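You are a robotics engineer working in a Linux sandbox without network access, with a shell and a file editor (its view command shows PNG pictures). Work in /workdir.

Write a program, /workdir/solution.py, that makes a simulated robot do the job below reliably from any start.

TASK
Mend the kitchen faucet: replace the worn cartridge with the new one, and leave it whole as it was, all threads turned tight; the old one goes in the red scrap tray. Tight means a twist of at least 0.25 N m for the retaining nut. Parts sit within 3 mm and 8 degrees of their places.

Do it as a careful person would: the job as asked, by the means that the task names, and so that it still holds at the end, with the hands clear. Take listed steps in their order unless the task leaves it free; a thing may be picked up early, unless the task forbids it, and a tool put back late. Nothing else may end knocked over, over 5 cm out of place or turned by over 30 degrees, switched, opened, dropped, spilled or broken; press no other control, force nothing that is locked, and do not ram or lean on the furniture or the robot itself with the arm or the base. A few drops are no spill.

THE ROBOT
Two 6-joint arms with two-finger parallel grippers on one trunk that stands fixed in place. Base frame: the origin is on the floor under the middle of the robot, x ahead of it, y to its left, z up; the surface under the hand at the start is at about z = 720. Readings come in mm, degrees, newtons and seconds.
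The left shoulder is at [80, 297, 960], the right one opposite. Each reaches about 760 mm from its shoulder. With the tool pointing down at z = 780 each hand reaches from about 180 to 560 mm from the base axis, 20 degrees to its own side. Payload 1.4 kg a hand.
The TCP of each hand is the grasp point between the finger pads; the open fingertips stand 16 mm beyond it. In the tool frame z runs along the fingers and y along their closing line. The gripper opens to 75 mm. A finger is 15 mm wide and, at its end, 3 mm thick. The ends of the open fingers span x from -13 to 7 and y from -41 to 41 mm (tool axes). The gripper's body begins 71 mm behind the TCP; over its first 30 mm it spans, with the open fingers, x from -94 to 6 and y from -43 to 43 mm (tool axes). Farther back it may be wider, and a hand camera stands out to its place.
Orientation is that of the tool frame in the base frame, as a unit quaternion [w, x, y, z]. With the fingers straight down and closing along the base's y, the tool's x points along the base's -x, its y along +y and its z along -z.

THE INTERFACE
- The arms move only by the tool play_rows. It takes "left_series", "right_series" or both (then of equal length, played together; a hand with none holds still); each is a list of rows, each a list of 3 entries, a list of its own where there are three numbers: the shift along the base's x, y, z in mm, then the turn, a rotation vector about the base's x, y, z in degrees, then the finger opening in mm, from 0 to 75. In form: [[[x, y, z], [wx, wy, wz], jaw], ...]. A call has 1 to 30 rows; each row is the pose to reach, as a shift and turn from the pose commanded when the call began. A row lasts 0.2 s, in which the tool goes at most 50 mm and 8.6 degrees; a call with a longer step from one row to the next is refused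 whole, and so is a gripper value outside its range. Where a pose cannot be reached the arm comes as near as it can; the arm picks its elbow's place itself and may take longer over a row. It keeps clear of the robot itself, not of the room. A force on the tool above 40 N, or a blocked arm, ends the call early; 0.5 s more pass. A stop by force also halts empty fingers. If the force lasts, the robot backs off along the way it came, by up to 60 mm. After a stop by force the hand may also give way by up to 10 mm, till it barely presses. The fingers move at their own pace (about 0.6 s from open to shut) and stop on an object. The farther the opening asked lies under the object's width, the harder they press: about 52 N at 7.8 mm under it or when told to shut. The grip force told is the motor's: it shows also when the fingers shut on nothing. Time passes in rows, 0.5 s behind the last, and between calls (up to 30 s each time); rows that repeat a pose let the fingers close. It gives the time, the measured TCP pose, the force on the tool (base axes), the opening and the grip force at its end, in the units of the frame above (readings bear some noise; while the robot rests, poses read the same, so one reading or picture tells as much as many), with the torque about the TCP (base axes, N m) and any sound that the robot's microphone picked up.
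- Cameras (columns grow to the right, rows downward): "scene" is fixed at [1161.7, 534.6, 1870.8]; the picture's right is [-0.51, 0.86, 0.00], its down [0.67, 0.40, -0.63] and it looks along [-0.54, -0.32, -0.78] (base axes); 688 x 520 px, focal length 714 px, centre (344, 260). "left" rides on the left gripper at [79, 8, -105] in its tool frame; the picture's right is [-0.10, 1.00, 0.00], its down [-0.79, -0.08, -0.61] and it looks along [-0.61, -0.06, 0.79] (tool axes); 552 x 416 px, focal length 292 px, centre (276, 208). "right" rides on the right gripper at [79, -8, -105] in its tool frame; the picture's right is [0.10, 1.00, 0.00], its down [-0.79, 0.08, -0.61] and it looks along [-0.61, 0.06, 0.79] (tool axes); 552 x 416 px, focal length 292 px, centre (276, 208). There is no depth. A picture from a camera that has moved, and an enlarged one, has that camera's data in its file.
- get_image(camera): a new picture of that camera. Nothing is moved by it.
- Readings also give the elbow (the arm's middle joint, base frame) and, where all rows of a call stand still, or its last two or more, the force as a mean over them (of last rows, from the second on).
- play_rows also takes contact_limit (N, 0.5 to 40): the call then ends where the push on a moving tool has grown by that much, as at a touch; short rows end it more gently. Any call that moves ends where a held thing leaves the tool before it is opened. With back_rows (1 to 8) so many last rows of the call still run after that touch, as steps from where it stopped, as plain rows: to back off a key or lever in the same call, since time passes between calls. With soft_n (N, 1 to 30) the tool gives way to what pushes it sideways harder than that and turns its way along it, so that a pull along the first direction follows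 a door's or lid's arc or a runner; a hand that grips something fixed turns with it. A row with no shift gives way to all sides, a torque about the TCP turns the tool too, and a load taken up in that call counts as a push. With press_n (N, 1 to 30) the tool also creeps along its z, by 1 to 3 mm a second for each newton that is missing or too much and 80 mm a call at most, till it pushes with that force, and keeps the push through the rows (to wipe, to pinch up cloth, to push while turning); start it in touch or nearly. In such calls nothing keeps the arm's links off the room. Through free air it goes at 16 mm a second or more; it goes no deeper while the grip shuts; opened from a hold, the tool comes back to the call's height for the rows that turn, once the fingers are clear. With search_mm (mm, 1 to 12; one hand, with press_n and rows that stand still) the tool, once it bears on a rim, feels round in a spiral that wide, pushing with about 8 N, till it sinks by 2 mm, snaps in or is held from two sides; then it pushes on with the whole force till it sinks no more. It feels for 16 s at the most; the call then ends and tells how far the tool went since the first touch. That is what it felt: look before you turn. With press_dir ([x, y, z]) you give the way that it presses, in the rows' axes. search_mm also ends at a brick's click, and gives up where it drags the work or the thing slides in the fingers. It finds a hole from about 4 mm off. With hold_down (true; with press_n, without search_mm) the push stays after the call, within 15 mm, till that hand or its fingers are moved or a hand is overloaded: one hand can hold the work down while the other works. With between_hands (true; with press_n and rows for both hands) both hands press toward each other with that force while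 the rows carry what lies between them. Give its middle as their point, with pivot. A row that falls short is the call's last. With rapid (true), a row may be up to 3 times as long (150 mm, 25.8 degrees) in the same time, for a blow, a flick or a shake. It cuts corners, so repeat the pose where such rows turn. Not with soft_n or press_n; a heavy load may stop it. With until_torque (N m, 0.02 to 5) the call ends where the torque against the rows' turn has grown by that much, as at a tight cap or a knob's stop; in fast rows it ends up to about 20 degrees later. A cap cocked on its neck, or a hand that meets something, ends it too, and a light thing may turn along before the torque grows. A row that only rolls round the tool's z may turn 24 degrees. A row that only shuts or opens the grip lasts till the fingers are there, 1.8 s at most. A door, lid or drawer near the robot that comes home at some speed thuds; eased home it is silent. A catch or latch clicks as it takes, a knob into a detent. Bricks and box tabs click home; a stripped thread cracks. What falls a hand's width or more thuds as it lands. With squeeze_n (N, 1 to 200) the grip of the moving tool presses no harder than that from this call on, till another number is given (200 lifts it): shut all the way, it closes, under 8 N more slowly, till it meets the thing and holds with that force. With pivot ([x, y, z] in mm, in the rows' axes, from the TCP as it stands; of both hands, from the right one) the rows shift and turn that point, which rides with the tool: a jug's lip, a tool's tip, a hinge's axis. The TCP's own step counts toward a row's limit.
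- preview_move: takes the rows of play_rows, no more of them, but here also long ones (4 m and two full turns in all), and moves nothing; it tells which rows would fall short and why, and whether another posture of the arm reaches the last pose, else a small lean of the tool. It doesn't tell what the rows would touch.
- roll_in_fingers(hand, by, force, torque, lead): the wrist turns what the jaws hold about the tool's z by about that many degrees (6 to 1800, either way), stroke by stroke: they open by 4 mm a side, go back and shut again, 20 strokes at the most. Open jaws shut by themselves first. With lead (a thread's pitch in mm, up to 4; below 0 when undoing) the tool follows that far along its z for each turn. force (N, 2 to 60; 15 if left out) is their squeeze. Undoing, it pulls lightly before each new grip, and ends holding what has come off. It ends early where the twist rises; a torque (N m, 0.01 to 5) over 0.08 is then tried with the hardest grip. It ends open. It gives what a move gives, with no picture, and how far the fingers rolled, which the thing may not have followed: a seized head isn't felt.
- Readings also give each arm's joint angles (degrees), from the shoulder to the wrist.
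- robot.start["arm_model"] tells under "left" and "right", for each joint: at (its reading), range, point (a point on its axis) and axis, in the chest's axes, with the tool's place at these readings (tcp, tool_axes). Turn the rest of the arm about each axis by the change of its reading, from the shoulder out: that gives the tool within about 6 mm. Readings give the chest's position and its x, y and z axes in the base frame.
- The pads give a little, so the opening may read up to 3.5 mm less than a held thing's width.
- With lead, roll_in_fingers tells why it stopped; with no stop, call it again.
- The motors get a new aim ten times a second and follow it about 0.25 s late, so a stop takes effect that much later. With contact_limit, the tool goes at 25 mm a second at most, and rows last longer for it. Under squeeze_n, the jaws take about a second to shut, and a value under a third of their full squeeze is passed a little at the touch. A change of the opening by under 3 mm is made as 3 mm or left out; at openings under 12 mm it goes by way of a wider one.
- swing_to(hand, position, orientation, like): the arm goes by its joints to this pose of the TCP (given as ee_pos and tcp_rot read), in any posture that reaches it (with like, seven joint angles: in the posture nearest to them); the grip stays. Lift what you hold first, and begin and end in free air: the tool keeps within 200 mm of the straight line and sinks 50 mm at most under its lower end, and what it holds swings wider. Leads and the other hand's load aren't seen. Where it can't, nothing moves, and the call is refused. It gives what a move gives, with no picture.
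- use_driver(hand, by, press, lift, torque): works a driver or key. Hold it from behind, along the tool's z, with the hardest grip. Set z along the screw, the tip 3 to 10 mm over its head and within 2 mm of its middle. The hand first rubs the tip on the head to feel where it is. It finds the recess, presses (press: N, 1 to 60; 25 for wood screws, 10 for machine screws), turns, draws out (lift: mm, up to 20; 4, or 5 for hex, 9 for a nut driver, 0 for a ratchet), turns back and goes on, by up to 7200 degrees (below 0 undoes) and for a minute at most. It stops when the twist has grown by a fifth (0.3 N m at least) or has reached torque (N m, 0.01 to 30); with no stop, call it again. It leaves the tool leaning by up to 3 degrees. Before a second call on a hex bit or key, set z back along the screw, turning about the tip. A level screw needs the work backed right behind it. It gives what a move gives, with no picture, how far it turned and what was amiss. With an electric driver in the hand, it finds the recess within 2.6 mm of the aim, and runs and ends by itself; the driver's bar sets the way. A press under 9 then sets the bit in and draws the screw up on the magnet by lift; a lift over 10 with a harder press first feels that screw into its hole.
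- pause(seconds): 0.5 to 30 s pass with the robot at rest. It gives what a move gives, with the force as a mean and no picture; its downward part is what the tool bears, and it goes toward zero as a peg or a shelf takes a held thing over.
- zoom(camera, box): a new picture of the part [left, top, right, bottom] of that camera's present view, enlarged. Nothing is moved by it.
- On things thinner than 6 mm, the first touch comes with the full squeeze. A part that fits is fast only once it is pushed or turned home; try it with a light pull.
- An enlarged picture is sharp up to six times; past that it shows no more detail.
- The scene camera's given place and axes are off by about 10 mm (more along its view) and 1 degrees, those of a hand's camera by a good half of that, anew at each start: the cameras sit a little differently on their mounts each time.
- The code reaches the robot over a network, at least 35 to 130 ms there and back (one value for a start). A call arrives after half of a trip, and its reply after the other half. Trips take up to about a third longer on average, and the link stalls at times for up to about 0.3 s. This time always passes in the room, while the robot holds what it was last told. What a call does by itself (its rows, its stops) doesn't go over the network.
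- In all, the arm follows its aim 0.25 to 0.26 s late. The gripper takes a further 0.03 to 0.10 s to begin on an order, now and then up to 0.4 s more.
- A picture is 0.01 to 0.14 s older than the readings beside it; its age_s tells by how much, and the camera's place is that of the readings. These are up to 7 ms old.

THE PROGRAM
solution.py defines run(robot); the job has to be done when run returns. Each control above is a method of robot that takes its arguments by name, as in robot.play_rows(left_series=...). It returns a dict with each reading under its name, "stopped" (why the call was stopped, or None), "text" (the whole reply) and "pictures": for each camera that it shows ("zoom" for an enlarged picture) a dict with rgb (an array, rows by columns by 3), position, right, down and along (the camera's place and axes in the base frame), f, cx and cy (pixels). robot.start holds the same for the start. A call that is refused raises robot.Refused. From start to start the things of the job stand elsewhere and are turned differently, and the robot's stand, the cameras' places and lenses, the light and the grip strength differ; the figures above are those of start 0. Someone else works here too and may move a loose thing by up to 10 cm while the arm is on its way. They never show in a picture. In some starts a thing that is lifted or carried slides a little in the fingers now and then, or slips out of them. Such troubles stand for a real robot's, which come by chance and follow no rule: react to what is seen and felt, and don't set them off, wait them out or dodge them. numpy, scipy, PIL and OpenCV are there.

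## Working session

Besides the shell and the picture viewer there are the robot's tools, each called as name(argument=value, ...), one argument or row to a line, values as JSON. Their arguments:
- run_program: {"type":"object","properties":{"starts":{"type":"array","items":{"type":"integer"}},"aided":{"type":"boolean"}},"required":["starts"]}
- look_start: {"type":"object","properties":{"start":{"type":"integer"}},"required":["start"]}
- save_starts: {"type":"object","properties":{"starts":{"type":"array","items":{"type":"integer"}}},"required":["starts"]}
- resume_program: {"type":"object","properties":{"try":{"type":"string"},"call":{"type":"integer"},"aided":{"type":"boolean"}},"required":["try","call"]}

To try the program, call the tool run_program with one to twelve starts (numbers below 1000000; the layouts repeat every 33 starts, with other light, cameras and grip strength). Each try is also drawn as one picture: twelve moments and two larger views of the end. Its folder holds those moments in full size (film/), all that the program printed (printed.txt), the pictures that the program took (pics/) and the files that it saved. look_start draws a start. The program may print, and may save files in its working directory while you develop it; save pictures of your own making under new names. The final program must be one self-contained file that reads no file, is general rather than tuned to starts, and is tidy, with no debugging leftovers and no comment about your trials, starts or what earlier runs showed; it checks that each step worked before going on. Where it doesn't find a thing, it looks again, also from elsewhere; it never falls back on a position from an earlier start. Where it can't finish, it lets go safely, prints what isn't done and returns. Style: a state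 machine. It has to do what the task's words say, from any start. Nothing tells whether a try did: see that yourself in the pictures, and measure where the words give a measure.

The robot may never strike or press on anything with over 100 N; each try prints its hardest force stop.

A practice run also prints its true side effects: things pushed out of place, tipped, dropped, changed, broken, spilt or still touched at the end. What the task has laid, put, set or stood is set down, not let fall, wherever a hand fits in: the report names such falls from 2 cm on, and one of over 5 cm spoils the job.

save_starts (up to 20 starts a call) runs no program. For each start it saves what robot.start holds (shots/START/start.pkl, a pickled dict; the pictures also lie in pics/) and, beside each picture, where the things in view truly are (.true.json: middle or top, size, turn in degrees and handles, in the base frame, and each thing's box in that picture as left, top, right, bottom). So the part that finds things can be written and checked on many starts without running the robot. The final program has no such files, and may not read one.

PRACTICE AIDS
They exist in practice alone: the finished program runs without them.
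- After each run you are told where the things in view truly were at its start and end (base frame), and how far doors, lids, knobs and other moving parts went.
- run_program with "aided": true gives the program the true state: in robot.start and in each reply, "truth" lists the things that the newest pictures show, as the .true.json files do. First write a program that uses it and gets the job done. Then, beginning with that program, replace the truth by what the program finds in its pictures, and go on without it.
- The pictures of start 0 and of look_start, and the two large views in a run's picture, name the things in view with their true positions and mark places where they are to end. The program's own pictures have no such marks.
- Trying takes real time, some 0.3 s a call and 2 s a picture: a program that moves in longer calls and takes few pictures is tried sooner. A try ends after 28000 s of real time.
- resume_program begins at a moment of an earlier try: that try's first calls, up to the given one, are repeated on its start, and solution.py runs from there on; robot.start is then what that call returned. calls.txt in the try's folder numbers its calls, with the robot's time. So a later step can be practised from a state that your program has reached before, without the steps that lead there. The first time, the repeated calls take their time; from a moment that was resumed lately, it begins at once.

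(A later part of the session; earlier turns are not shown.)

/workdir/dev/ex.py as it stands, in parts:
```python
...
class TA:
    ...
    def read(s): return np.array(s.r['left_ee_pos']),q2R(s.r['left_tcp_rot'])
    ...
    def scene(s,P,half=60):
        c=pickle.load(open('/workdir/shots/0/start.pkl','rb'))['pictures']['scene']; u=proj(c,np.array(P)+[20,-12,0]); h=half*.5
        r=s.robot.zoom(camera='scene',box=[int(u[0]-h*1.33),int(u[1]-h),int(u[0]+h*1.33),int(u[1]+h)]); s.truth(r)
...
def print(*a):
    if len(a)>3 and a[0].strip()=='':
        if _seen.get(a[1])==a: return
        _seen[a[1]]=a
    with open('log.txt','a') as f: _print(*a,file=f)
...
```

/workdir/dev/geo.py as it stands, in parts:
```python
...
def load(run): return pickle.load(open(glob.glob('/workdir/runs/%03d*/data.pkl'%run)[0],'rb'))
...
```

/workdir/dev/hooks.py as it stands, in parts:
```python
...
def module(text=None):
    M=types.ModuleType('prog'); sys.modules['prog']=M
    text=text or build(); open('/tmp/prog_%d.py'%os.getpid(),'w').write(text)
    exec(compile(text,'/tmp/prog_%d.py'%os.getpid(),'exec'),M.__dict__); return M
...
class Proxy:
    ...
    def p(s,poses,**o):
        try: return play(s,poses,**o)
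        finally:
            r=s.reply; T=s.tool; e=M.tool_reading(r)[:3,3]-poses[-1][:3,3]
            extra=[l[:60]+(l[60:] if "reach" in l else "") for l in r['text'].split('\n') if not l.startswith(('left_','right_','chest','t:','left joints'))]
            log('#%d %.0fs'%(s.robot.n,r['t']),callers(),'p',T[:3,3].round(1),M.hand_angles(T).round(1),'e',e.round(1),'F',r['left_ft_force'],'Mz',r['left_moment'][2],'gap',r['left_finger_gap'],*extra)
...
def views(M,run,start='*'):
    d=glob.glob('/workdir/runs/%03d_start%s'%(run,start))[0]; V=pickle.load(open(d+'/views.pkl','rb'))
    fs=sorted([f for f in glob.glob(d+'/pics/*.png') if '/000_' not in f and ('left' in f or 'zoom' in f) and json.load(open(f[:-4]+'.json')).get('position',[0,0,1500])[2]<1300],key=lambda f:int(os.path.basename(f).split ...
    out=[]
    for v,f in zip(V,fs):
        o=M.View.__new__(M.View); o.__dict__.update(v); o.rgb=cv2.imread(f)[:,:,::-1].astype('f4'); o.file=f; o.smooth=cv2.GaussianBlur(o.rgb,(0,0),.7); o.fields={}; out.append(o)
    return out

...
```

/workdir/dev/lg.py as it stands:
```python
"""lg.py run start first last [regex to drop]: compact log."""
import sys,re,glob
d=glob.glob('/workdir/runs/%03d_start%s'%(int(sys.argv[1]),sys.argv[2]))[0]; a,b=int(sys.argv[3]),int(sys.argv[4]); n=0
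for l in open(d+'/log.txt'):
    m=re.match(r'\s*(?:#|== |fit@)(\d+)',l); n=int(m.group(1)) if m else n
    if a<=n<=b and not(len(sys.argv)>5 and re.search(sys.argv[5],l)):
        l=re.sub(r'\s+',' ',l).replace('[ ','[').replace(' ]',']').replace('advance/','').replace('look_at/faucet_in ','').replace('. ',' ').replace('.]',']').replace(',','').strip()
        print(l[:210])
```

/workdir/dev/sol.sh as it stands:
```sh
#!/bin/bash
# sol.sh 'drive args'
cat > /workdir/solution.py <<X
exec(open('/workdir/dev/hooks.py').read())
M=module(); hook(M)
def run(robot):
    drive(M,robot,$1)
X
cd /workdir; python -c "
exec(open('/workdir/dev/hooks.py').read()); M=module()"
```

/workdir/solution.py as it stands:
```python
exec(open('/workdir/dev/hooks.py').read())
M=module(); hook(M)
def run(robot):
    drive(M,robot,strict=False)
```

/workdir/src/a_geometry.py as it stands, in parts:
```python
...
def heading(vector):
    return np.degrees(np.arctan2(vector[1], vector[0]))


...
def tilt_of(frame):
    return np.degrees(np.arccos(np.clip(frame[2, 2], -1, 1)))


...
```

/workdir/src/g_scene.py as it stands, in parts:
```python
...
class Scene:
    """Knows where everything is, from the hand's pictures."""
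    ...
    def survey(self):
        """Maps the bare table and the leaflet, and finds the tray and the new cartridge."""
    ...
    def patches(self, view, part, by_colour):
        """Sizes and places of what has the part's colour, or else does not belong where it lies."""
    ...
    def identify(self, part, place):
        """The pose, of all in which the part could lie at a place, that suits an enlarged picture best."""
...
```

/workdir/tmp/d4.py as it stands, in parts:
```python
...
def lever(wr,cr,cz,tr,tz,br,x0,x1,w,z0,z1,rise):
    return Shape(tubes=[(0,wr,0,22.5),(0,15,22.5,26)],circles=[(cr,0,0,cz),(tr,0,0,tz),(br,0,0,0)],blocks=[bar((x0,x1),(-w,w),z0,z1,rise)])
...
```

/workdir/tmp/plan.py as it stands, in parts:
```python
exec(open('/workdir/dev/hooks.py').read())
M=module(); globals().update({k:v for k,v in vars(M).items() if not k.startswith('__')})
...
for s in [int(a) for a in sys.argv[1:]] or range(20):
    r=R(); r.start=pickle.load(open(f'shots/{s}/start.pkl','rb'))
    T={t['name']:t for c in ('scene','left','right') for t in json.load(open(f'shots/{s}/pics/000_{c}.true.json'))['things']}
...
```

```bash
cd /workdir; python dev/lg.py 26 11 0 70 'fit@' | cut -c1-170 | head -90; ls runs/026_start11 | head -30
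```

```text
== 0 PARK_RIGHT_ARM [cpu 0]
== 1 CALIBRATE [cpu 0]
#2 6s calibrate/find_faucet p [397.9 139.4 250.8] [-10.4 4.3 -0.1] e [-2.1 -0.6 0.8] F [-1.7 1.1 -0.9] Mz 0.02 gap 75.0
#4 8s calibrate/calibrate p [-135.4 70.4 187.5] [-24.6 34.5 -0.3] e [-0.1 1.5 -1.5] F [1.0 -0.9 0.6] Mz 0.02 gap 75.0
#6 12s calibrate/calibrate p [-4.3 151.4 189.9] [-86.1 34.9 0.3] e [1.2 -0 1.1] F [-2.8 0.2 0.1] Mz -0.03 gap 75.0
#8 16s calibrate/calibrate p [-145.6 -31.1 190.5] [13.7 35.1 -0.2] e [-0.2 0.4 2] F [-0.1 0.6 -0.5] Mz -0.04 gap 75.0
#10 22s calibrate/calibrate p [-67.1 34 192.2] [-125.4 -14.6 -0.3] e [0.3 -1 -1.7] F [1.6 -0.8 0.3] Mz -0.03 gap 75.0
#12 26s calibrate/calibrate p [-58.4 137.1 187.6] [-65.5 34.5 0.1] e [-0.9 0.4 -1.9] F [0.8 0.3 0.4] Mz 0.02 gap 75.0
#14 30s calibrate/calibrate p [-96.4 -116.3 201.9] [14.2 24.8 -0] e [-1.5 -1.6 1.2] F [-1.3 1.6 -0.1] Mz -0.02 gap 75.0
#16 34s calibrate/calibrate p [-69.9 48 188.7] [74.5 -14.4 0.8] e [-0.6 1.4 -1.9] F [2.6 -0.5 0.1] Mz -0.07 gap 75.0
== 17 SURVEY [cpu 12]
#18 46s survey/overlook p [-138.5 136.2 201.2] [-16 -0.3 -0.1] e [1.5 -0 0.3] F [1.5 0.3 -0.5] Mz 0.0 gap 75.0
#20 49s survey/overlook p [-29.5 150.7 212.5] [-10.9 19.7 0.1] e [-0.4 -1.5 1.4] F [-1.3 0.7 -0.5] Mz -0.02 gap 75.0
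#22 51s survey/overlook p [-66.6 -8.5 220.3] [-31.2 29.8 0.1] e [1.8 -1.1 0.3] F [0.1 0.1 -0.3] Mz -0.02 gap 75.0
#24 53s survey/overlook p [-161.5 -83.2 192.3] [-45.4 10.6 -0] e [-0 -0.9 1.7] F [-1.5 0.9 -0.2] Mz -0.02 gap 75.0
== 25 NEXT_STEP [cpu 18]
== 25 TAKE lever [cpu 18]
#26 61s take p [-14.8 22.2 194.2] [-54.7 23.9 0.1] e [0.1 1 1.9] F [-0.9 -0.2 -0.9] Mz 0.03 gap 55.9
#28 67s take p [-2.7 6 144.7] [-53.1 25.7 -1.9] e [0.2 1.3 -1] F [-1.6 0.0 0.2] Mz -0.03 gap 55.9
#30 70s take/settle p [-0.9 5.2 143.1] [-53.3 26.2 -2] e [1.4 1.5 -0] F [-2.1 1.1 -0.5] Mz -0.01 gap 55.9
#31 71s take/settle p [-2.6 4.7 140.1] [-52.9 26.4 -2.3] e [-0.3 1 -3.1] F [1.9 -0.5 0.0] Mz -0.02 gap 55.9
#32 72s take/settle p [-3.1 3.4 140.4] [-52.9 26.5 -2.2] e [-0.8 -0.3 -2.8] F [0.8 0.9 -0.3] Mz 0.0 gap 55.9
#33 73s take/settle p [-1.2 3.5 144] [-53 26.8 -2.1] e [1.1 -0.3 0.8] F [-0.7 -0.3 -0.2] Mz 0.03 gap 55.9
#34 74s grip/grip p [-1.5 3 144.5] [-53 26.8 -2.1] e [0.8 -0.7 1.3] F [-0.8 1.1 -0.3] Mz -0.02 gap 34.9
== 34 LIFT lever [cpu 22]
#35 77s lift p [-2.7 3.9 172.8] [-53 26.5 -2.2] e [-0.4 0.1 -1.6] F [0.0 -0.3 -0.6] Mz 0.01 gap 34.9
== 36 PUT_ASIDE lever [cpu 23]
#37 81s put_aside p [-145.4 40.9 145] [-48.8 39.7 -13.1] e [0.7 -0.6 75.8] F [0.1 -0.5 0.1] Mz -0.02 gap 0.0 heard: thud stopped in row 8 (left hand): the held thing left
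!! TROUBLE Slipped('a part slipped out of the fingers')
== 37 RECOVER lever [cpu 24]
#38 83s recover/grip p [-145.7 40.5 145.1] [-49 39.6 -13.1] e [-0.3 -0.4 0.1] F [0.1 0.1 0.1] Mz 0.01 gap 55.9
== 38 LOCATE lever [cpu 24]
#39 86s find/overlook p [-178.5 57.4 201.6] [-30.9 0.3 0.1] e [0.3 -0.6 0.6] F [-1.2 1.4 -0.1] Mz -0.01 gap 55.9
== 40 CHECK lever [cpu 29]
!! TROUBLE Trouble('the lever is not where it was')
== 41 RECOVER lever [cpu 30]
#42 93s recover/grip p [-178.4 57.3 201.6] [-30.9 0.3 0.1] e [0.3 -0.5 0.4] F [-0.2 0.0 0.7] Mz 0.01 gap 55.9
== 42 LOCATE lever [cpu 30]
#43 94s find/overlook p [-151.3 46.6 200.8] [-30.1 0.4 0] e [-0 -0.9 -0.2] F [-1.8 1.0 -0.7] Mz 0.0 gap 55.9
== 44 CHECK lever [cpu 37]
!! TROUBLE Trouble('the lever is not where it was')
== 45 RECOVER lever [cpu 37]
#46 104s recover/grip p [-151.1 46.6 200.8] [-30.1 0.5 -0.1] e [0.2 -0.5 -0.1] F [-0.9 0.8 0.6] Mz -0.01 gap 55.9
== 46 LOCATE lever [cpu 37]
#47 105s find/overlook p [-150.8 48.6 201.1] [-29.6 -0.1 -0.1] e [0 -0.3 0.1] F [-1.6 1.2 -0.2] Mz 0.0 gap 55.9
== 48 CHECK lever [cpu 45]
!! TROUBLE Trouble('the lever is not where it was')
== 49 RECOVER lever [cpu 45]
#50 114s recover/grip p [-150.5 48.6 201.1] [-29.6 -0.1 -0.1] e [0.3 -0.2 0.1] F [-1.1 0.3 -0.5] Mz 0.02 gap 55.9
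== 50 LOCATE lever [cpu 45]
#51 116s find/overlook p [-148.6 48.1 200.5] [-29.6 -0.1 -0.1] e [0.3 0.2 -0.5] F [-1.3 0.9 0.2] Mz -0.02 gap 55.9
== 52 CHECK lever [cpu 52]
!! TROUBLE Trouble('the lever is not where it was')
== 53 RECOVER lever [cpu 52]
#54 124s recover/grip p [-148.4 48.1 200.5] [-29.6 0.1 -0.2] e [0.4 0.1 -0.3] F [-0.4 1.3 -0.7] Mz -0.01 gap 55.9
== 54 LOCATE lever [cpu 52]
#55 126s find/overlook p [-150.1 49.2 199.6] [-29.6 -0.3 -0.2] e [0.8 0.4 -1.4] F [1.3 -1.5 0.5] Mz 0.03 gap 55.9
== 56 CHECK lever [cpu 60]
!! TROUBLE Trouble('the lever is not where it was')
== 57 RECOVER lever [cpu 60]
#58 135s recover/grip p [-150.3 49.3 199.7] [-29.6 -0.3 -0.2] e [0.3 0.4 -0.7] F [1.0 -0.3 -0.1] Mz -0.01 gap 55.9
== 58 LOCATE lever [cpu 60]
#59 137s find/overlook p [-150.3 49.3 199.7] [-29.6 -0.3 -0.2] e [0.4 1 -1.3] F [0.5 0.0 -0.1] Mz -0.01 gap 55.9
== 60 CHECK lever [cpu 68]
!! TROUBLE Trouble('the lever is not where it was')
== 61 RECOVER lever [cpu 68]
#62 146s recover/grip p [-150.4 49.3 199.9] [-29.6 -0.3 -0.2] e [0.2 0.6 -0.6] F [-0.4 -0.7 0.3] Mz 0.02 gap 55.9
== 62 LOCATE lever [cpu 68]
#63 148s find/overlook p [-151.1 47.9 200.8] [-29.7 -0.1 0.1] e [-0.2 -0.3 -0.2] F [-0.6 0.3 -0.9] Mz -0.02 gap 55.9
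== 64 CHECK lever [cpu 75]
== 65 NEXT_STEP lever [cpu 75]
== 65 TAKE dome [cpu 75]
#66 158s take p [-19.7 11.3 161.5] [-29.8 20.1 0.3] e [-0.9 0.5 2] F [1.2 -0.3 0.3] Mz 0.05 gap 75.0
#68 162s take p [-4.4 2.2 111.5] [-30 19.5 -0.1] e [-1.4 0.3 0.8] F [-2.6 1.6 -0.5] Mz -0.04 gap 75.0
#70 164s take/settle p [-3.1 2 108.5] [-30.1 19.8 -0] e [-0.6 0.7 1.3] F [-0.3 0.3 0.5] Mz 0.02 gap 75.0
calls.txt
film
film.png
fits.pkl
job_0000_001.pkl
job_0001_002.pkl
job_0017_003.pkl
job_0025_004.pkl
job_0025_005.pkl
job_0034_006.pkl
job_0036_007.pkl
job_0037_008.pkl
job_0038_009.pkl
job_0040_010.pkl
job_0041_011.pkl
job_0042_012.pkl
job_0044_013.pkl
job_0045_014.pkl
job_0046_015.pkl
job_0048_016.pkl
job_0049_017.pkl
job_0050_018.pkl
job_0052_019.pkl
job_0053_020.pkl
job_0054_021.pkl
job_0056_022.pkl
job_0057_023.pkl
job_0058_024.pkl
job_0060_025.pkl
job_0061_026.pkl
```

```bash
cd /workdir; cat > tmp/o1.py <<'X'
exec(open('/workdir/dev/hooks.py').read())
O=module(''.join(open(f).read() for f in sorted(glob.glob('/workdir/tmp/src_026/*.py'))))
olds={s:pickle.load(open(sorted(glob.glob('/workdir/runs/026_start%d/job_*'%s))[3],'rb')) for s in (1,3,11,13)}
M=module(); globals().update({k:v for k,v in vars(M).items() if not k.startswith('__')})
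class R: pass
def scene_for(s):
    r=R(); r.start=pickle.load(open(f'shots/{s}/start.pkl','rb')); a=Arm(r); a.model.fitted=olds[s].arm.model.fitted; S=Scene(a)
    return a,S
for s in (1,3,11,13):
    a,S=scene_for(s); V=views(M,26,s); sv=[v for v in V if 'survey' in v.who][:4]; it=iter(sv)
    S.overlook=lambda *x,**k: next(it); S.find=lambda p,**k: print('   find',p.name,p.frame[:3,3])
    S.survey(); print(s,'old tray',olds[s].scene.tray.frame[:3,3],'new',olds[s].scene.new.frame[:3,3])
    for part,old in ((S.tray,olds[s].scene.tray),(S.new,olds[s].scene.new)):
        for v in sv:
            for n,place in S.patches(v,part,True):
                a.look=lambda *x,v=v: v; t0=time.time()
                f=S.identify(part,place); print('     ',part.name,v.n,n,place,'%.2f'%f.score,f.frame[:3,3],'tilt %.0f yaw %.0f'%(tilt_of(f.frame),heading(f.frame[:3,0])),'t%.1f'%(time.time()-t0))
        part.frame,part.lost=old.frame,False
    print('   odd:',[[(n,p[:2].round().tolist()) for n,p in S.patches(v,S.lever,False)] for v in sv])
    if s==11:
        S.lever.lost=True
        for v in V:
            if 39<=v.n<=45:
                for n,place in S.patches(v,S.lever,False):
                    a.look=lambda *x,v=v: v; t0=time.time()
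                    f=S.identify(S.lever,place); print('      lever',v.n,v.focal,n,place,'%.2f'%f.score,f.frame[:3,3],'up',f.frame[2,:3],'yaw %.0f'%(heading(f.frame[:3,0])),'t%.1f'%(time.time()-t0))
X
python tmp/o1.py 2>&1 | cut -c1-220
```

```text
   find scrap tray [-148.16 -161.25   15.  ]
   find new cartridge [  -2.85 -133.74   15.  ]
Traceback (most recent call last):
  File "/workdir/tmp/o1.py", line 12, in <module>
    S.survey(); print(s,'old tray',olds[s].scene.tray.frame[:3,3],'new',olds[s].scene.new.frame[:3,3])
                                   ^^^^^^^^^^^^^^^^^^
AttributeError: 'Scene' object has no attribute 'tray'
```

```bash
cd /workdir; sed -i "s/olds\[s\].scene.tray/olds[s].scene.parts['scrap tray']/g; s/olds\[s\].scene.new/olds[s].scene.parts['new cartridge']/g" tmp/o1.py; grep -n "def make_parts" -A22 tmp/src_026/f_parts.py | cut -c1-160 | head -40; python tmp/o1.py 2>&1 | cut -c1-220
```

```text
72:def make_parts():
73-    """The mounted parts from the top down, the new cartridge and the tray."""
74-    lever = Shape(tubes=[(0, 17.95, 0, 22), (0, 15, 22, 26)],
75-                  circles=[(18, 0, 0, 0), (18, 0, 0, 21.8), (15.1, 0, 0, 26)],
76-                  blocks=[bar(16, 89.6, 6.8, 14.2, 21.1, rise=12.5)])
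77-    dome = Shape(tubes=[(22, 28, 0, 40), (12.5, 24, 40, 45), (12.5, 26, 36, 42)],
78-                 circles=[(27.8, 0, 0, 0), (24.1, 0, 0, 45), (12.3, 0, 0, 45)])
79-    nut = Shape(circles=[(13, 0, 0, 25)], blocks=[prism(12, 24.27, 0.5, 22), prism(12, 24.27, 22, 24.95)])
80-    tray = Shape(blocks=[bar(-64.5, 64.5, 49.5, 0, 35)])
81-    rim = [[x, y, 25, 10] for x in np.linspace(-57, 57, 9) for y in np.linspace(-42, 42, 7)
82-           if abs(x) == 57 or abs(y) == 42]
83-    new = cartridge("new cartridge", is_blue)
84-    new.frame = None
85-    return [Part("lever", lever, is_pale, [[0, 0, 8, 19]] + [[x, 0, 15 + x / 6, 8] for x in range(23, 90, 12)],
86-                 width=36, tips=4, sides=range(145, 216, 5), seat=121.3, entry=STEM_TOP, period=360,
87-                 rest=pose([18, 0, 0], turn([0, 18.4, 0])) @ pose([-18, 0, 0])),
88-            Part("dome", dome, is_pale, [[0, 0, 17, 29]], width=56, tips=17, seat=74, entry=106),
89-            ring("limit ring", is_red, 18.8, 106),
90-            Part("nut", nut, is_brass, [[0, 0, 1, 25]], width=49.4, tips=6, sides=range(0, 360, 30), seat=81,
91-                 entry=103, period=30),
92-            ring("nylon ring", is_pale, 19.47, 94),
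93-            cartridge("worn cartridge", is_olive), new, Part("scrap tray", tray, is_red, rim, period=180)]
94-
   find scrap tray [-148.16 -161.25   15.  ]
   find new cartridge [  -2.85 -133.74   15.  ]
Traceback (most recent call last):
  File "/workdir/tmp/o1.py", line 12, in <module>
    S.survey(); print(s,'old tray',olds[s].scene.parts['scrap tray'].frame[:3,3],'new',olds[s].scene.parts['new cartridge'].frame[:3,3])
                                   ~~~~~~~~~~~~~~~~~~~^^^^^^^^^^^^^^
TypeError: list indices must be integers or slices, not str
```

```bash
cd /workdir; sed -i "s/parts\['scrap tray'\]/parts[-1]/g; s/parts\['new cartridge'\]/parts[-2]/g" tmp/o1.py; python tmp/o1.py 2>&1 | cut -c1-220
```

```text
   find scrap tray [-148.16 -161.25   15.  ]
   find new cartridge [  -2.85 -133.74   15.  ]
1 old tray [-151.84 -156.08   -0.49] new [  -1.77 -128.25    0.95]
      scrap tray 29 916 [-135.41 -149.63   15.  ] 0.51 [-152.78 -147.87   -0.31] tilt 1 yaw 2 t0.6
      scrap tray 33 27 [ -91.92 -205.32   15.  ] 0.23 [ -63.81 -204.12    0.  ] tilt 0 yaw 101 t0.5
      scrap tray 35 1119 [-148.16 -161.25   15.  ] 0.88 [-151.16 -154.9    -1.17] tilt 0 yaw 177 t0.6
      new cartridge 31 106 [  -2.85 -133.74   15.  ] 0.53 [  -4.03 -125.29   -1.48] tilt 0 yaw 57 t4.3
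      new cartridge 33 67 [   1.11 -129.52   15.  ] 0.65 [  -1.46 -128.39   -0.55] tilt 0 yaw 63 t4.3
      new cartridge 35 45 [  -0.68 -141.18   15.  ] 0.76 [  -2.01 -130.7    -1.82] tilt 0 yaw 45 t3.4
   odd: [[(np.int64(69), [-38.0, -260.0]), (np.int64(226), [173.0, -18.0])], [(np.int64(151), [24.0, 75.0]), (np.int64(120), [138.0, -255.0])], [(np.int64(95), [133.0, -268.0])], [(np.int64(67), [124.0, -270.0]), (np.int
   find scrap tray [-144.99 -156.66   15.  ]
   find new cartridge [ 190.79 -162.02   15.  ]
3 old tray [-150.14 -150.86   -0.32] new [ 170.37 -144.6    -0.29]
      scrap tray 19 305 [-117.6  -129.99   15.  ] 0.44 [-137.36 -164.19    0.05] tilt 0 yaw 89 t0.6
      scrap tray 25 1076 [-144.99 -156.66   15.  ] 0.85 [-149.69 -151.02    1.35] tilt 0 yaw 177 t0.6
      scrap tray 25 17 [122.96  27.57  15.  ] 0.00 [86.16 -6.19 -0.24] tilt 0 yaw 6 t0.4
      new cartridge 21 143 [ 190.79 -162.02   15.  ] 0.46 [ 171.27 -145.53   -2.13] tilt 1 yaw 38 t4.2
      new cartridge 23 132 [ 185.49 -149.72   15.  ] 0.64 [ 172.18 -145.1    -1.98] tilt 0 yaw 50 t4.2
   odd: [[(np.int64(100), [186.0, 41.0])], [(np.int64(257), [142.0, 6.0]), (np.int64(18), [254.0, -116.0])], [(np.int64(167), [105.0, 100.0]), (np.int64(41), [245.0, 132.0])], []]
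   find scrap tray [-144.66 -159.85   15.  ]
   find new cartridge [ -10.73 -163.06   15.  ]
11 old tray [-147.47 -149.48   -0.33] new [ -20.36 -150.52   -0.15]
      scrap tray 19 897 [-136.79 -154.13   15.  ] 0.55 [-154.13 -147.72   -0.85] tilt 1 yaw -2 t0.5
      scrap tray 21 25 [  83.12 -140.15   15.  ] 0.16 [  93.7  -112.87   -0.66] tilt 0 yaw 123 t0.6
      scrap tray 23 430 [-108.14 -177.63   15.  ] 0.47 [-147.51 -154.88   -0.88] tilt 0 yaw -2 t0.5
      scrap tray 25 1104 [-144.66 -159.85   15.  ] 0.78 [-149.32 -152.22    0.25] tilt 1 yaw -3 t0.6
      new cartridge 21 54 [ -13.65 -141.42   15.  ] 0.34 [ -31.18 -109.44   -1.79] tilt 0 yaw 27 t4.1
      new cartridge 23 137 [ -10.73 -163.06   15.  ] 0.64 [ -19.6  -151.42   -1.44] tilt 0 yaw 30 t4.3
      new cartridge 25 112 [  -9.75 -158.43   15.  ] 0.67 [ -20.96 -151.87   -0.93] tilt 0 yaw 34 t4.1
   odd: [[(np.int64(12), [-88.0, -164.0]), (np.int64(221), [174.0, -28.0])], [(np.int64(186), [133.0, -37.0])], [(np.int64(68), [-129.0, -202.0]), (np.int64(462), [182.0, 58.0])], [(np.int64(23), [-150.0, -199.0])]]
      lever 40 292.2 36 [-176.46 -195.73   15.  ] 0.42 [-126.43 -192.21   31.69] up [ 0.07 -0.   -1.  ] yaw -178 t18.3
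      lever 40 292.2 165 [-123.87   49.38   15.  ] 0.75 [-117.57   28.13   27.9 ] up [ 0.07  0.   -1.  ] yaw 110 t8.1
      lever 41 856.1 171 [-125.14   50.56   15.  ] 0.75 [-117.14   27.93   27.14] up [ 0.07  0.01 -1.  ] yaw 110 t10.3
      lever 44 292.2 74 [-161.75 -193.84   15.  ] 0.34 [-200.91 -218.8    18.08] up [ 0.13 -0.99  0.  ] yaw -5 t20.6
      lever 44 292.2 162 [-123.98   51.55   15.  ] 0.81 [-116.8    29.63   27.58] up [ 0.07  0.   -1.  ] yaw 110 t9.2
      lever 45 786.9 155 [-124.13   52.24   15.  ] 0.79 [-116.64   29.31   26.96] up [ 0.07  0.01 -1.  ] yaw 110 t9.6
   find scrap tray [ -12.45 -151.81   15.  ]
   find new cartridge [ 132.61 -183.45   15.  ]
13 old tray [ -17.79 -131.82   -0.1 ] new [ 124.76 -170.71    0.32]
      scrap tray 19 232 [ -56.07 -166.36   15.  ] 0.22 [ -90.35 -137.87    0.54] tilt 0 yaw 106 t0.6
      scrap tray 21 61 [-19.65 -83.61  15.  ] 0.00 [-20.03 -81.23   0.  ] tilt 0 yaw 0 t0.3
      scrap tray 23 1050 [  -6.79 -155.32   15.  ] 0.83 [ -16.27 -142.74   -1.83] tilt 0 yaw 95 t0.6
      scrap tray 25 1087 [ -12.45 -151.81   15.  ] 0.68 [ -15.22 -139.2    -0.11] tilt 1 yaw 96 t0.6
      scrap tray 25 40 [ 80.37 -32.06  15.  ] 0.16 [ 90.19 -38.79  19.36] tilt 0 yaw 95 t1.1
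      new cartridge 21 188 [ 132.61 -183.45   15.  ] 0.64 [ 123.31 -166.8    -1.98] tilt 0 yaw 16 t4.4
      new cartridge 23 149 [ 135.39 -179.98   15.  ] 0.68 [ 125.77 -171.71   -1.22] tilt 1 yaw 15 t4.3
   odd: [[(np.int64(234), [174.0, -30.0])], [(np.int64(94), [63.0, -8.0]), (np.int64(45), [104.0, -234.0])], [(np.int64(44), [88.0, 39.0]), (np.int64(42), [106.0, -36.0])], []]
```

```bash
cd /workdir; dev/sol.sh "strict=False"; cp -r src tmp/src_027
```

```text
(no output)
```

run_program(
  starts=[0,2,3,4,5,6,11,13,14,16,17,18],
)

```text
start 0: the program ran to its end; ended at 603 s after 308 calls; force stops 0; side effects: none; picture: runs/027_start0/film.png
truly, at the start (base frame, mm): new cartridge middle [425.0, 233.0, 760.0], turned 15.0 degrees; dome cover middle [480.0, 120.0, 817.0], turned 180.0 degrees; lever handle middle [480.0, 156.0, 857.0], turned 180.0 degrees; red scrap tray top [330.0, -30.0, 724.0], turned 177.0 degrees; scrap tray middle [330.0, -30.0, 737.0], turned 177.0 degrees; faucet leaflet middle [632.0, -142.0, 853.0], turned 173.0 degrees
truly, at the end (base frame, mm): new cartridge middle [425.0, 233.0, 760.0], turned 15.0 degrees; nylon ring middle [263.0, 72.0, 724.0], turned 80.0 degrees; retaining nut middle [357.0, 263.0, 732.0], turned -116.0 degrees; limit ring middle [516.0, 262.0, 724.0], turned 180.0 degrees; dome cover middle [580.0, 229.0, 742.0], turned -160.0 degrees; lever handle middle [312.0, 190.0, 730.0], turned 179.0 degrees; worn cartridge middle [528.0, 9.0, 760.0], turned -179.0 degrees; faucet leaflet middle [632.0, -142.0, 853.0], turned 173.0 degrees; scrap tray middle [330.0, -30.0, 737.0], turned 177.0 degrees; short edge trim middle [707.0, 125.0, 740.0], turned -90.0 degrees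; long edge trim middle [759.0, 125.0, 740.0], turned -90.0 degrees; tee spacer middle [815.0, 115.0, 745.0], turned 180.0 degrees; corner block middle [843.0, 45.0, 740.0], turned -90.0 degrees; tee spacer middle [815.0, 170.0, 745.0], turned 180.0 degrees; tee spacer middle [870.0, 115.0, 745.0], turned 180.0 degrees; tee spacer middle [815.0, 225.0, 745.0], turned 180.0 degrees
TROUBLE at call 211 worn cartridge Trouble('something is under the worn cartridge')
TROUBLE at call 221 worn cartridge Trouble('something is under the worn cartridge')
TROUBLE at call 231 worn cartridge Trouble('something is under the worn cartridge')
TROUBLE at call 241 worn cartridge Trouble('something is under the worn cartridge')
TROUBLE at call 251 worn cartridge Trouble('something is under the worn cartridge')
TROUBLE at call 261 worn cartridge Trouble('something is under the worn cartridge')
TROUBLE at call 271 worn cartridge Trouble('something is under the worn cartridge')
TROUBLE at call 281 worn cartridge Trouble('something is under the worn cartridge')
TROUBLE at call 291 worn cartridge Trouble('something is under the worn cartridge')
TROUBLE at call 301 worn cartridge Trouble('something is under the worn cartridge')
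Stopped, because something is under the worn cartridge. Not done:
- put the worn cartridge in the scrap tray
- mount the new cartridge
- mount the nylon ring
- mount the nut
- mount the limit ring
- mount the dome
- mount the lever

start 2: the program ran to its end; ended at 840 s after 431 calls; force stops 0; side effects: none; picture: runs/027_start2/film.png
truly, at the start (base frame, mm): new cartridge middle [654.0, 59.0, 760.0], turned -60.0 degrees; dome cover middle [530.0, 170.0, 817.0], turned 180.0 degrees; lever handle middle [530.0, 206.0, 857.0], turned 180.0 degrees; red scrap tray top [380.0, 20.0, 724.0], turned 177.0 degrees; scrap tray middle [380.0, 20.0, 737.0], turned 177.0 degrees; faucet leaflet middle [627.0, -190.0, 853.0], turned 176.0 degrees
truly, at the end (base frame, mm): dome cover middle [530.0, 170.0, 817.0], turned -180.0 degrees; lever handle middle [532.0, 206.0, 857.0], turned 178.0 degrees; worn cartridge middle [382.0, 19.0, 764.0], turned 128.0 degrees; red scrap tray top [380.0, 20.0, 724.0], turned 177.0 degrees; scrap tray middle [380.0, 20.0, 737.0], turned 177.0 degrees; short edge trim middle [757.0, 175.0, 740.0], turned -90.0 degrees; long edge trim middle [809.0, 175.0, 740.0], turned -90.0 degrees
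The faucet is mended, and the worn cartridge is in the scrap tray.

start 3: the program ran to its end; ended at 877 s after 453 calls; force stops 0; side effects: none; picture: runs/027_start3/film.png
truly, at the start (base frame, mm): new cartridge middle [698.0, 76.0, 760.0], turned -36.0 degrees; dome cover middle [530.0, 220.0, 817.0], turned 180.0 degrees; lever handle middle [530.0, 256.0, 857.0], turned 180.0 degrees; red scrap tray top [380.0, 70.0, 724.0], turned 177.0 degrees; scrap tray middle [380.0, 70.0, 737.0], turned 177.0 degrees; faucet leaflet middle [662.0, -116.0, 853.0], turned -178.0 degrees
truly, at the end (base frame, mm): new cartridge middle [530.0, 221.0, 820.0], turned 180.0 degrees; limit ring middle [530.0, 220.0, 830.0], turned -179.0 degrees; dome cover middle [530.0, 220.0, 817.0], turned -169.0 degrees; lever handle middle [590.0, 67.0, 733.0], turned 30.0 degrees; worn cartridge middle [380.0, 69.0, 764.0], turned 127.0 degrees; red scrap tray top [380.0, 70.0, 724.0], turned 177.0 degrees; scrap tray middle [380.0, 70.0, 737.0], turned 177.0 degrees; faucet leaflet middle [662.0, -116.0, 853.0], turned -178.0 degrees; short edge trim middle [757.0, 225.0, 740.0], turned -90.0 degrees; long edge trim middle [809.0, 225.0, 740.0], turned -90.0 degrees
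TROUBLE at call 429 lever Trouble('the lever is not where it was')
TROUBLE at call 439 lever Trouble('the hand cannot get at the lever')
TROUBLE at call 442 lever Trouble('the hand cannot get at the lever')
TROUBLE at call 445 lever Trouble('the hand cannot get at the lever')
TROUBLE at call 446 lever Trouble('a place is out of reach')
TROUBLE at call 447 lever Trouble('a place is out of reach')
TROUBLE at call 448 lever Trouble('a place is out of reach')
TROUBLE at call 449 lever Trouble('a place is out of reach')
TROUBLE at call 450 lever Trouble('a place is out of reach')
TROUBLE at call 451 lever Trouble('a place is out of reach')
Stopped, because a place is out of reach. Not done:
- mount the lever

start 4: the program ran to its end; ended at 794 s after 417 calls; force stops 0; side effects: none; picture: runs/027_start4/film.png
truly, at the start (base frame, mm): new cartridge middle [471.0, -42.0, 760.0], turned 8.0 degrees; dome cover middle [430.0, 120.0, 817.0], turned 180.0 degrees; lever handle middle [430.0, 156.0, 857.0], turned 180.0 degrees; red scrap tray top [280.0, -30.0, 724.0], turned 177.0 degrees; scrap tray middle [280.0, -30.0, 737.0], turned 177.0 degrees; faucet leaflet middle [543.0, -231.0, 853.0], turned -176.0 degrees; short edge trim middle [657.0, 125.0, 740.0], turned -90.0 degrees
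truly, at the end (base frame, mm): dome cover middle [430.0, 120.0, 817.0], turned -179.0 degrees; lever handle middle [432.0, 156.0, 857.0], turned 177.0 degrees; worn cartridge middle [283.0, -30.0, 764.0], turned 146.0 degrees; red scrap tray top [280.0, -30.0, 724.0], turned 177.0 degrees; scrap tray middle [280.0, -30.0, 737.0], turned 177.0 degrees; short edge trim middle [657.0, 125.0, 740.0], turned -90.0 degrees; long edge trim middle [709.0, 125.0, 740.0], turned -90.0 degrees; faucet leaflet middle [543.0, -231.0, 853.0], turned -176.0 degrees
The faucet is mended, and the worn cartridge is in the scrap tray.

start 5: the program ran to its end; ended at 794 s after 417 calls; force stops 0; side effects: none; picture: runs/027_start5/film.png
truly, at the start (base frame, mm): new cartridge middle [512.0, 29.0, 760.0], turned 135.0 degrees; dome cover middle [430.0, 120.0, 817.0], turned 180.0 degrees; lever handle middle [430.0, 156.0, 857.0], turned 180.0 degrees; red scrap tray top [280.0, -30.0, 724.0], turned 177.0 degrees; scrap tray middle [280.0, -30.0, 737.0], turned 177.0 degrees; faucet leaflet middle [596.0, -275.0, 853.0], turned 167.0 degrees
truly, at the end (base frame, mm): dome cover middle [430.0, 120.0, 817.0], turned 180.0 degrees; lever handle middle [430.0, 156.0, 857.0], turned -180.0 degrees; worn cartridge middle [281.0, -29.0, 764.0], turned 137.0 degrees; red scrap tray top [280.0, -30.0, 724.0], turned 177.0 degrees; scrap tray middle [280.0, -30.0, 737.0], turned 177.0 degrees; short edge trim middle [657.0, 125.0, 740.0], turned -90.0 degrees; long edge trim middle [709.0, 125.0, 740.0], turned -90.0 degrees; faucet leaflet middle [596.0, -275.0, 853.0], turned 167.0 degrees
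The faucet is mended, and the worn cartridge is in the scrap tray.

start 6: the program ran to its end; ended at 469 s after 254 calls; force stops 6, the hardest at 40 N; side effects: none; picture: runs/027_start6/film.png
truly, at the start (base frame, mm): new cartridge middle [669.0, 116.0, 760.0], turned -84.0 degrees; dome cover middle [530.0, 220.0, 817.0], turned 180.0 degrees; lever handle middle [530.0, 256.0, 857.0], turned 180.0 degrees; red scrap tray top [380.0, 70.0, 724.0], turned 177.0 degrees; scrap tray middle [380.0, 70.0, 737.0], turned 177.0 degrees; faucet leaflet middle [669.0, -116.0, 853.0], turned 175.0 degrees
truly, at the end (base frame, mm): new cartridge middle [612.0, 164.0, 750.0], turned -114.0 degrees; nylon ring middle [513.0, 92.0, 724.0], turned 160.0 degrees; retaining nut middle [592.0, 365.0, 732.0], turned -95.0 degrees; limit ring middle [512.0, 362.0, 724.0], turned -157.0 degrees; dome cover middle [431.0, 364.0, 742.0], turned -160.0 degrees; lever handle middle [365.0, 290.0, 730.0], turned 179.0 degrees; worn cartridge middle [383.0, 71.0, 764.0], turned 128.0 degrees; short edge trim middle [757.0, 225.0, 740.0], turned -90.0 degrees; scrap tray middle [380.0, 70.0, 737.0], turned 177.0 degrees; long edge trim middle [809.0, 225.0, 740.0], turned -90.0 degrees; faucet leaflet middle [669.0, -116.0, 853.0], turned 175.0 degrees; tee spacer middle [865.0, 215.0, 745.0], turned 180.0 degrees; tee spacer middle [865.0, 270.0, 745.0], turned 180.0 degrees; corner block middle [893.0, 145.0, 740.0], turned -90.0 degrees; tee spacer middle [865.0, 325.0, 745.0], turned 180.0 degrees; tee spacer middle [920.0, 215.0, 745.0], turned 180.0 degrees
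TROUBLE at call 173 nylon ring Trouble('the nylon ring is not where it was')
TROUBLE at call 225 new cartridge Trouble('the fingers have not got the new cartridge')
TROUBLE at call 245 new cartridge Trouble('the hand met something on its way')
TROUBLE at call 248 new cartridge Trouble('the hand met something on its way')
TROUBLE at call 251 new cartridge Trouble('the hand met something on its way')
TROUBLE at call 251 new cartridge Trouble('a place is out of reach')
TROUBLE at call 251 new cartridge Trouble('a place is out of reach')
TROUBLE at call 251 new cartridge Trouble('a place is out of reach')
TROUBLE at call 251 new cartridge Trouble('a place is out of reach')
TROUBLE at call 251 new cartridge Trouble('a place is out of reach')
TROUBLE at call 251 new cartridge Trouble('a place is out of reach')
Stopped, because a place is out of reach. Not done:
- mount the new cartridge
- mount the nylon ring
- mount the nut
- mount the limit ring
- mount the dome
- mount the lever

start 11: the program ran to its end; ended at 423 s after 228 calls; force stops 0; side effects: none; picture: runs/027_start11/film.png
truly, at the start (base frame, mm): new cartridge middle [506.0, -81.0, 760.0], turned -58.0 degrees; dome cover middle [530.0, 70.0, 817.0], turned 180.0 degrees; lever handle middle [530.0, 106.0, 857.0], turned 180.0 degrees; red scrap tray top [380.0, -80.0, 724.0], turned 177.0 degrees; scrap tray middle [380.0, -80.0, 737.0], turned 177.0 degrees; faucet leaflet middle [693.0, -285.0, 853.0], turned -178.0 degrees
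truly, at the end (base frame, mm): new cartridge middle [506.0, -81.0, 760.0], turned -58.0 degrees; nylon ring middle [305.0, 55.0, 724.0], turned -159.0 degrees; retaining nut middle [449.0, 214.0, 732.0], turned -28.0 degrees; limit ring middle [613.0, 197.0, 724.0], turned -159.0 degrees; dome cover middle [529.0, 197.0, 742.0], turned -160.0 degrees; lever handle middle [385.0, 142.0, 730.0], turned 179.0 degrees; worn cartridge middle [530.0, 71.0, 820.0], turned 177.0 degrees; red scrap tray top [380.0, -80.0, 724.0], turned 177.0 degrees; scrap tray middle [380.0, -80.0, 737.0], turned 177.0 degrees
TROUBLE at call 213 nylon ring Trouble('the arm cannot get where it should')
TROUBLE at call 215 nylon ring Trouble('the arm cannot get where it should')
TROUBLE at call 217 nylon ring Trouble('the arm cannot get where it should')
TROUBLE at call 219 nylon ring Trouble('the arm cannot get where it should')
TROUBLE at call 221 nylon ring Trouble('the arm cannot get where it should')
TROUBLE at call 223 nylon ring Trouble('the arm cannot get where it should')
TROUBLE at call 224 nylon ring Trouble('a place is out of reach')
TROUBLE at call 225 nylon ring Trouble('a place is out of reach')
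TROUBLE at call 226 nylon ring Trouble('a place is out of reach')
TROUBLE at call 227 nylon ring Trouble('a place is out of reach')
Stopped, because a place is out of reach. Not done:
- take the nylon ring off
- put the worn cartridge in the scrap tray
- mount the new cartridge
- mount the nylon ring
- mount the nut
- mount the limit ring
- mount the dome
- mount the lever

start 13: the program ran to its end; ended at 442 s after 256 calls; force stops 0; side effects: fc cartridge on the floor; picture: runs/027_start13/film.png
truly, at the start (base frame, mm): new cartridge middle [601.0, -100.0, 760.0], turned 16.0 degrees; dome cover middle [480.0, 70.0, 817.0], turned 180.0 degrees; lever handle middle [480.0, 106.0, 857.0], turned 180.0 degrees; red scrap tray top [461.0, -67.0, 724.0], turned -85.0 degrees; scrap tray middle [461.0, -67.0, 737.0], turned -85.0 degrees; faucet leaflet middle [563.0, -275.0, 853.0], turned -177.0 degrees
truly, at the end (base frame, mm): new cartridge middle [817.0, -134.0, 19.0], turned 96.0 degrees; nylon ring middle [505.0, 217.0, 724.0], turned -161.0 degrees; retaining nut middle [576.0, 182.0, 732.0], turned -115.0 degrees; limit ring middle [466.0, 197.0, 724.0], turned -159.0 degrees; dome cover middle [386.0, 211.0, 742.0], turned -160.0 degrees; worn cartridge middle [462.0, -70.0, 764.0], turned -175.0 degrees; red scrap tray top [461.0, -67.0, 724.0], turned -85.0 degrees; short edge trim middle [707.0, 75.0, 740.0], turned -90.0 degrees; long edge trim middle [759.0, 75.0, 740.0], turned -90.0 degrees; tee spacer middle [815.0, 175.0, 745.0], turned 180.0 degrees; scrap tray middle [461.0, -67.0, 737.0], turned -85.0 degrees; faucet leaflet middle [563.0, -275.0, 853.0], turned -177.0 degrees
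TROUBLE at call 241 new cartridge Trouble('something is in the place meant for the new cartridge')
TROUBLE at call 244 new cartridge Trouble('the arm cannot get where it should')
TROUBLE at call 245 new cartridge Trouble('the arm cannot get where it should')
TROUBLE at call 246 new cartridge Trouble('the arm cannot get where it should')
TROUBLE at call 247 new cartridge Trouble('the arm cannot get where it should')
TROUBLE at call 248 new cartridge Trouble('the arm cannot get where it should')
TROUBLE at call 249 new cartridge Trouble('the arm cannot get where it should')
TROUBLE at call 250 new cartridge Trouble('the arm cannot get where it should')
TROUBLE at call 251 new cartridge Trouble('the arm cannot get where it should')
TROUBLE at call 252 new cartridge Trouble('the arm cannot get where it should')
Stopped, because the arm cannot get where it should. Not done:
- mount the new cartridge
- mount the nylon ring
- mount the nut
- mount the limit ring
- mount the dome
- mount the lever

start 14: the program ran to its end; ended at 617 s after 323 calls; force stops 0; side effects: none; picture: runs/027_start14/film.png
truly, at the start (base frame, mm): new cartridge middle [624.0, -56.0, 760.0], turned -112.0 degrees; dome cover middle [430.0, 120.0, 817.0], turned 180.0 degrees; lever handle middle [430.0, 156.0, 857.0], turned 180.0 degrees; red scrap tray top [461.0, -25.0, 724.0], turned -170.0 degrees; scrap tray middle [461.0, -25.0, 737.0], turned -170.0 degrees; faucet leaflet middle [531.0, -236.0, 853.0], turned 178.0 degrees
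truly, at the end (base frame, mm): new cartridge middle [320.0, 6.0, 760.0], turned -180.0 degrees; nylon ring middle [574.0, 164.0, 724.0], turned -160.0 degrees; retaining nut middle [364.0, 250.0, 732.0], turned -116.0 degrees; limit ring middle [444.0, 245.0, 724.0], turned -160.0 degrees; dome cover middle [526.0, 229.0, 742.0], turned -160.0 degrees; lever handle middle [298.0, 210.0, 730.0], turned 180.0 degrees; worn cartridge middle [459.0, -21.0, 764.0], turned -170.0 degrees; red scrap tray top [461.0, -25.0, 724.0], turned -170.0 degrees; scrap tray middle [461.0, -25.0, 737.0], turned -170.0 degrees; faucet leaflet middle [531.0, -236.0, 853.0], turned 178.0 degrees; short edge trim middle [657.0, 125.0, 740.0], turned -90.0 degrees; long edge trim middle [709.0, 125.0, 740.0], turned -90.0 degrees
TROUBLE at call 237 new cartridge Trouble('something is under the new cartridge')
TROUBLE at call 241 new cartridge Trouble('something is in the place meant for the new cartridge')
TROUBLE at call 250 new cartridge Trouble('something is under the new cartridge')
TROUBLE at call 259 new cartridge Trouble('something is under the new cartridge')
TROUBLE at call 268 new cartridge Trouble('something is under the new cartridge')
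TROUBLE at call 277 new cartridge Trouble('something is under the new cartridge')
TROUBLE at call 286 new cartridge Trouble('something is under the new cartridge')
TROUBLE at call 295 new cartridge Trouble('something is under the new cartridge')
TROUBLE at call 304 new cartridge Trouble('something is under the new cartridge')
TROUBLE at call 313 new cartridge Trouble('something is under the new cartridge')
Stopped, because something is under the new cartridge. Not done:
- mount the new cartridge
- mount the nylon ring
- mount the nut
- mount the limit ring
- mount the dome
- mount the lever

start 16: the program ran to its end; ended at 826 s after 448 calls; force stops 0; side effects: none; picture: runs/027_start16/film.png
truly, at the start (base frame, mm): new cartridge middle [675.0, -60.0, 760.0], turned -159.0 degrees; dome cover middle [480.0, 120.0, 817.0], turned 180.0 degrees; lever handle middle [480.0, 156.0, 857.0], turned 180.0 degrees; red scrap tray top [330.0, -30.0, 724.0], turned 177.0 degrees; scrap tray middle [330.0, -30.0, 737.0], turned 177.0 degrees; faucet leaflet middle [578.0, -239.0, 853.0], turned -178.0 degrees
truly, at the end (base frame, mm): dome cover middle [480.0, 120.0, 817.0], turned 170.0 degrees; lever handle middle [482.0, 156.0, 857.0], turned 175.0 degrees; worn cartridge middle [331.0, -31.0, 764.0], turned 128.0 degrees; red scrap tray top [330.0, -30.0, 724.0], turned 177.0 degrees; scrap tray middle [330.0, -30.0, 737.0], turned 177.0 degrees; short edge trim middle [707.0, 125.0, 740.0], turned -90.0 degrees; long edge trim middle [759.0, 125.0, 740.0], turned -90.0 degrees; faucet leaflet middle [578.0, -239.0, 853.0], turned -178.0 degrees
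TROUBLE at call 13  Trouble('the faucet is nowhere to be seen')
TROUBLE at call 222 new cartridge Trouble('the hand cannot get at the new cartridge')
The faucet is mended, and the worn cartridge is in the scrap tray.

start 17: the program ran to its end; ended at 791 s after 416 calls; force stops 0; side effects: none; picture: runs/027_start17/film.png
truly, at the start (base frame, mm): new cartridge middle [330.0, 268.0, 760.0], turned 98.0 degrees; dome cover middle [430.0, 170.0, 817.0], turned 180.0 degrees; lever handle middle [430.0, 206.0, 857.0], turned -180.0 degrees; red scrap tray top [280.0, 20.0, 724.0], turned 177.0 degrees; scrap tray middle [280.0, 20.0, 737.0], turned 177.0 degrees; faucet leaflet middle [500.0, -167.0, 853.0], turned -180.0 degrees
truly, at the end (base frame, mm): dome cover middle [430.0, 170.0, 817.0], turned -179.0 degrees; lever handle middle [432.0, 206.0, 857.0], turned 178.0 degrees; worn cartridge middle [279.0, 20.0, 764.0], turned 129.0 degrees; red scrap tray top [280.0, 20.0, 724.0], turned 177.0 degrees; scrap tray middle [280.0, 20.0, 737.0], turned 177.0 degrees; short edge trim middle [657.0, 175.0, 740.0], turned -90.0 degrees; long edge trim middle [709.0, 175.0, 740.0], turned -90.0 degrees; faucet leaflet middle [500.0, -167.0, 853.0], turned -180.0 degrees; tee spacer middle [765.0, 220.0, 745.0], turned -180.0 degrees; tee spacer middle [765.0, 165.0, 745.0], turned 180.0 degrees; tee spacer middle [765.0, 275.0, 745.0], turned 180.0 degrees
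TROUBLE at call 58 dome Trouble('the dome is not where it was')
The faucet is mended, and the worn cartridge is in the scrap tray.

start 18: the program ran to its end; ended at 598 s after 315 calls; force stops 0; side effects: none; picture: runs/027_start18/film.png
truly, at the start (base frame, mm): new cartridge middle [522.0, -88.0, 760.0], turned 71.0 degrees; dome cover middle [480.0, 120.0, 817.0], turned 180.0 degrees; lever handle middle [480.0, 156.0, 857.0], turned 180.0 degrees; red scrap tray top [330.0, -30.0, 724.0], turned 177.0 degrees; scrap tray middle [330.0, -30.0, 737.0], turned 177.0 degrees; faucet leaflet middle [565.0, -235.0, 853.0], turned -178.0 degrees
truly, at the end (base frame, mm): new cartridge middle [522.0, -88.0, 760.0], turned 71.0 degrees; nylon ring middle [528.0, 262.0, 724.0], turned -159.0 degrees; retaining nut middle [593.0, 216.0, 732.0], turned 5.0 degrees; limit ring middle [465.0, 247.0, 724.0], turned -160.0 degrees; dome cover middle [385.0, 233.0, 742.0], turned -180.0 degrees; lever handle middle [302.0, 193.0, 730.0], turned 179.0 degrees; worn cartridge middle [462.0, -36.0, 760.0], turned -179.0 degrees; red scrap tray top [330.0, -30.0, 724.0], turned 177.0 degrees; scrap tray middle [330.0, -30.0, 737.0], turned 177.0 degrees; faucet leaflet middle [565.0, -235.0, 853.0], turned -178.0 degrees; short edge trim middle [707.0, 125.0, 740.0], turned -90.0 degrees; long edge trim middle [759.0, 125.0, 740.0], turned -90.0 degrees; tee spacer middle [815.0, 115.0, 745.0], turned 180.0 degrees; corner block middle [843.0, 45.0, 740.0], turned -90.0 degrees; tee spacer middle [815.0, 170.0, 745.0], turned 180.0 degrees; tee spacer middle [870.0, 115.0, 745.0], turned 180.0 degrees
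TROUBLE at call 218 worn cartridge Trouble('something is under the worn cartridge')
TROUBLE at call 228 worn cartridge Trouble('something is under the worn cartridge')
TROUBLE at call 238 worn cartridge Trouble('something is under the worn cartridge')
TROUBLE at call 248 worn cartridge Trouble('something is under the worn cartridge')
TROUBLE at call 258 worn cartridge Trouble('something is under the worn cartridge')
TROUBLE at call 268 worn cartridge Trouble('something is under the worn cartridge')
TROUBLE at call 278 worn cartridge Trouble('something is under the worn cartridge')
TROUBLE at call 288 worn cartridge Trouble('something is under the worn cartridge')
TROUBLE at call 298 worn cartridge Trouble('something is under the worn cartridge')
TROUBLE at call 308 worn cartridge Trouble('something is under the worn cartridge')
Stopped, because something is under the worn cartridge. Not done:
- put the worn cartridge in the scrap tray
- mount the new cartridge
- mount the nylon ring
- mount the nut
- mount the limit ring
- mount the dome
- mount the lever
```

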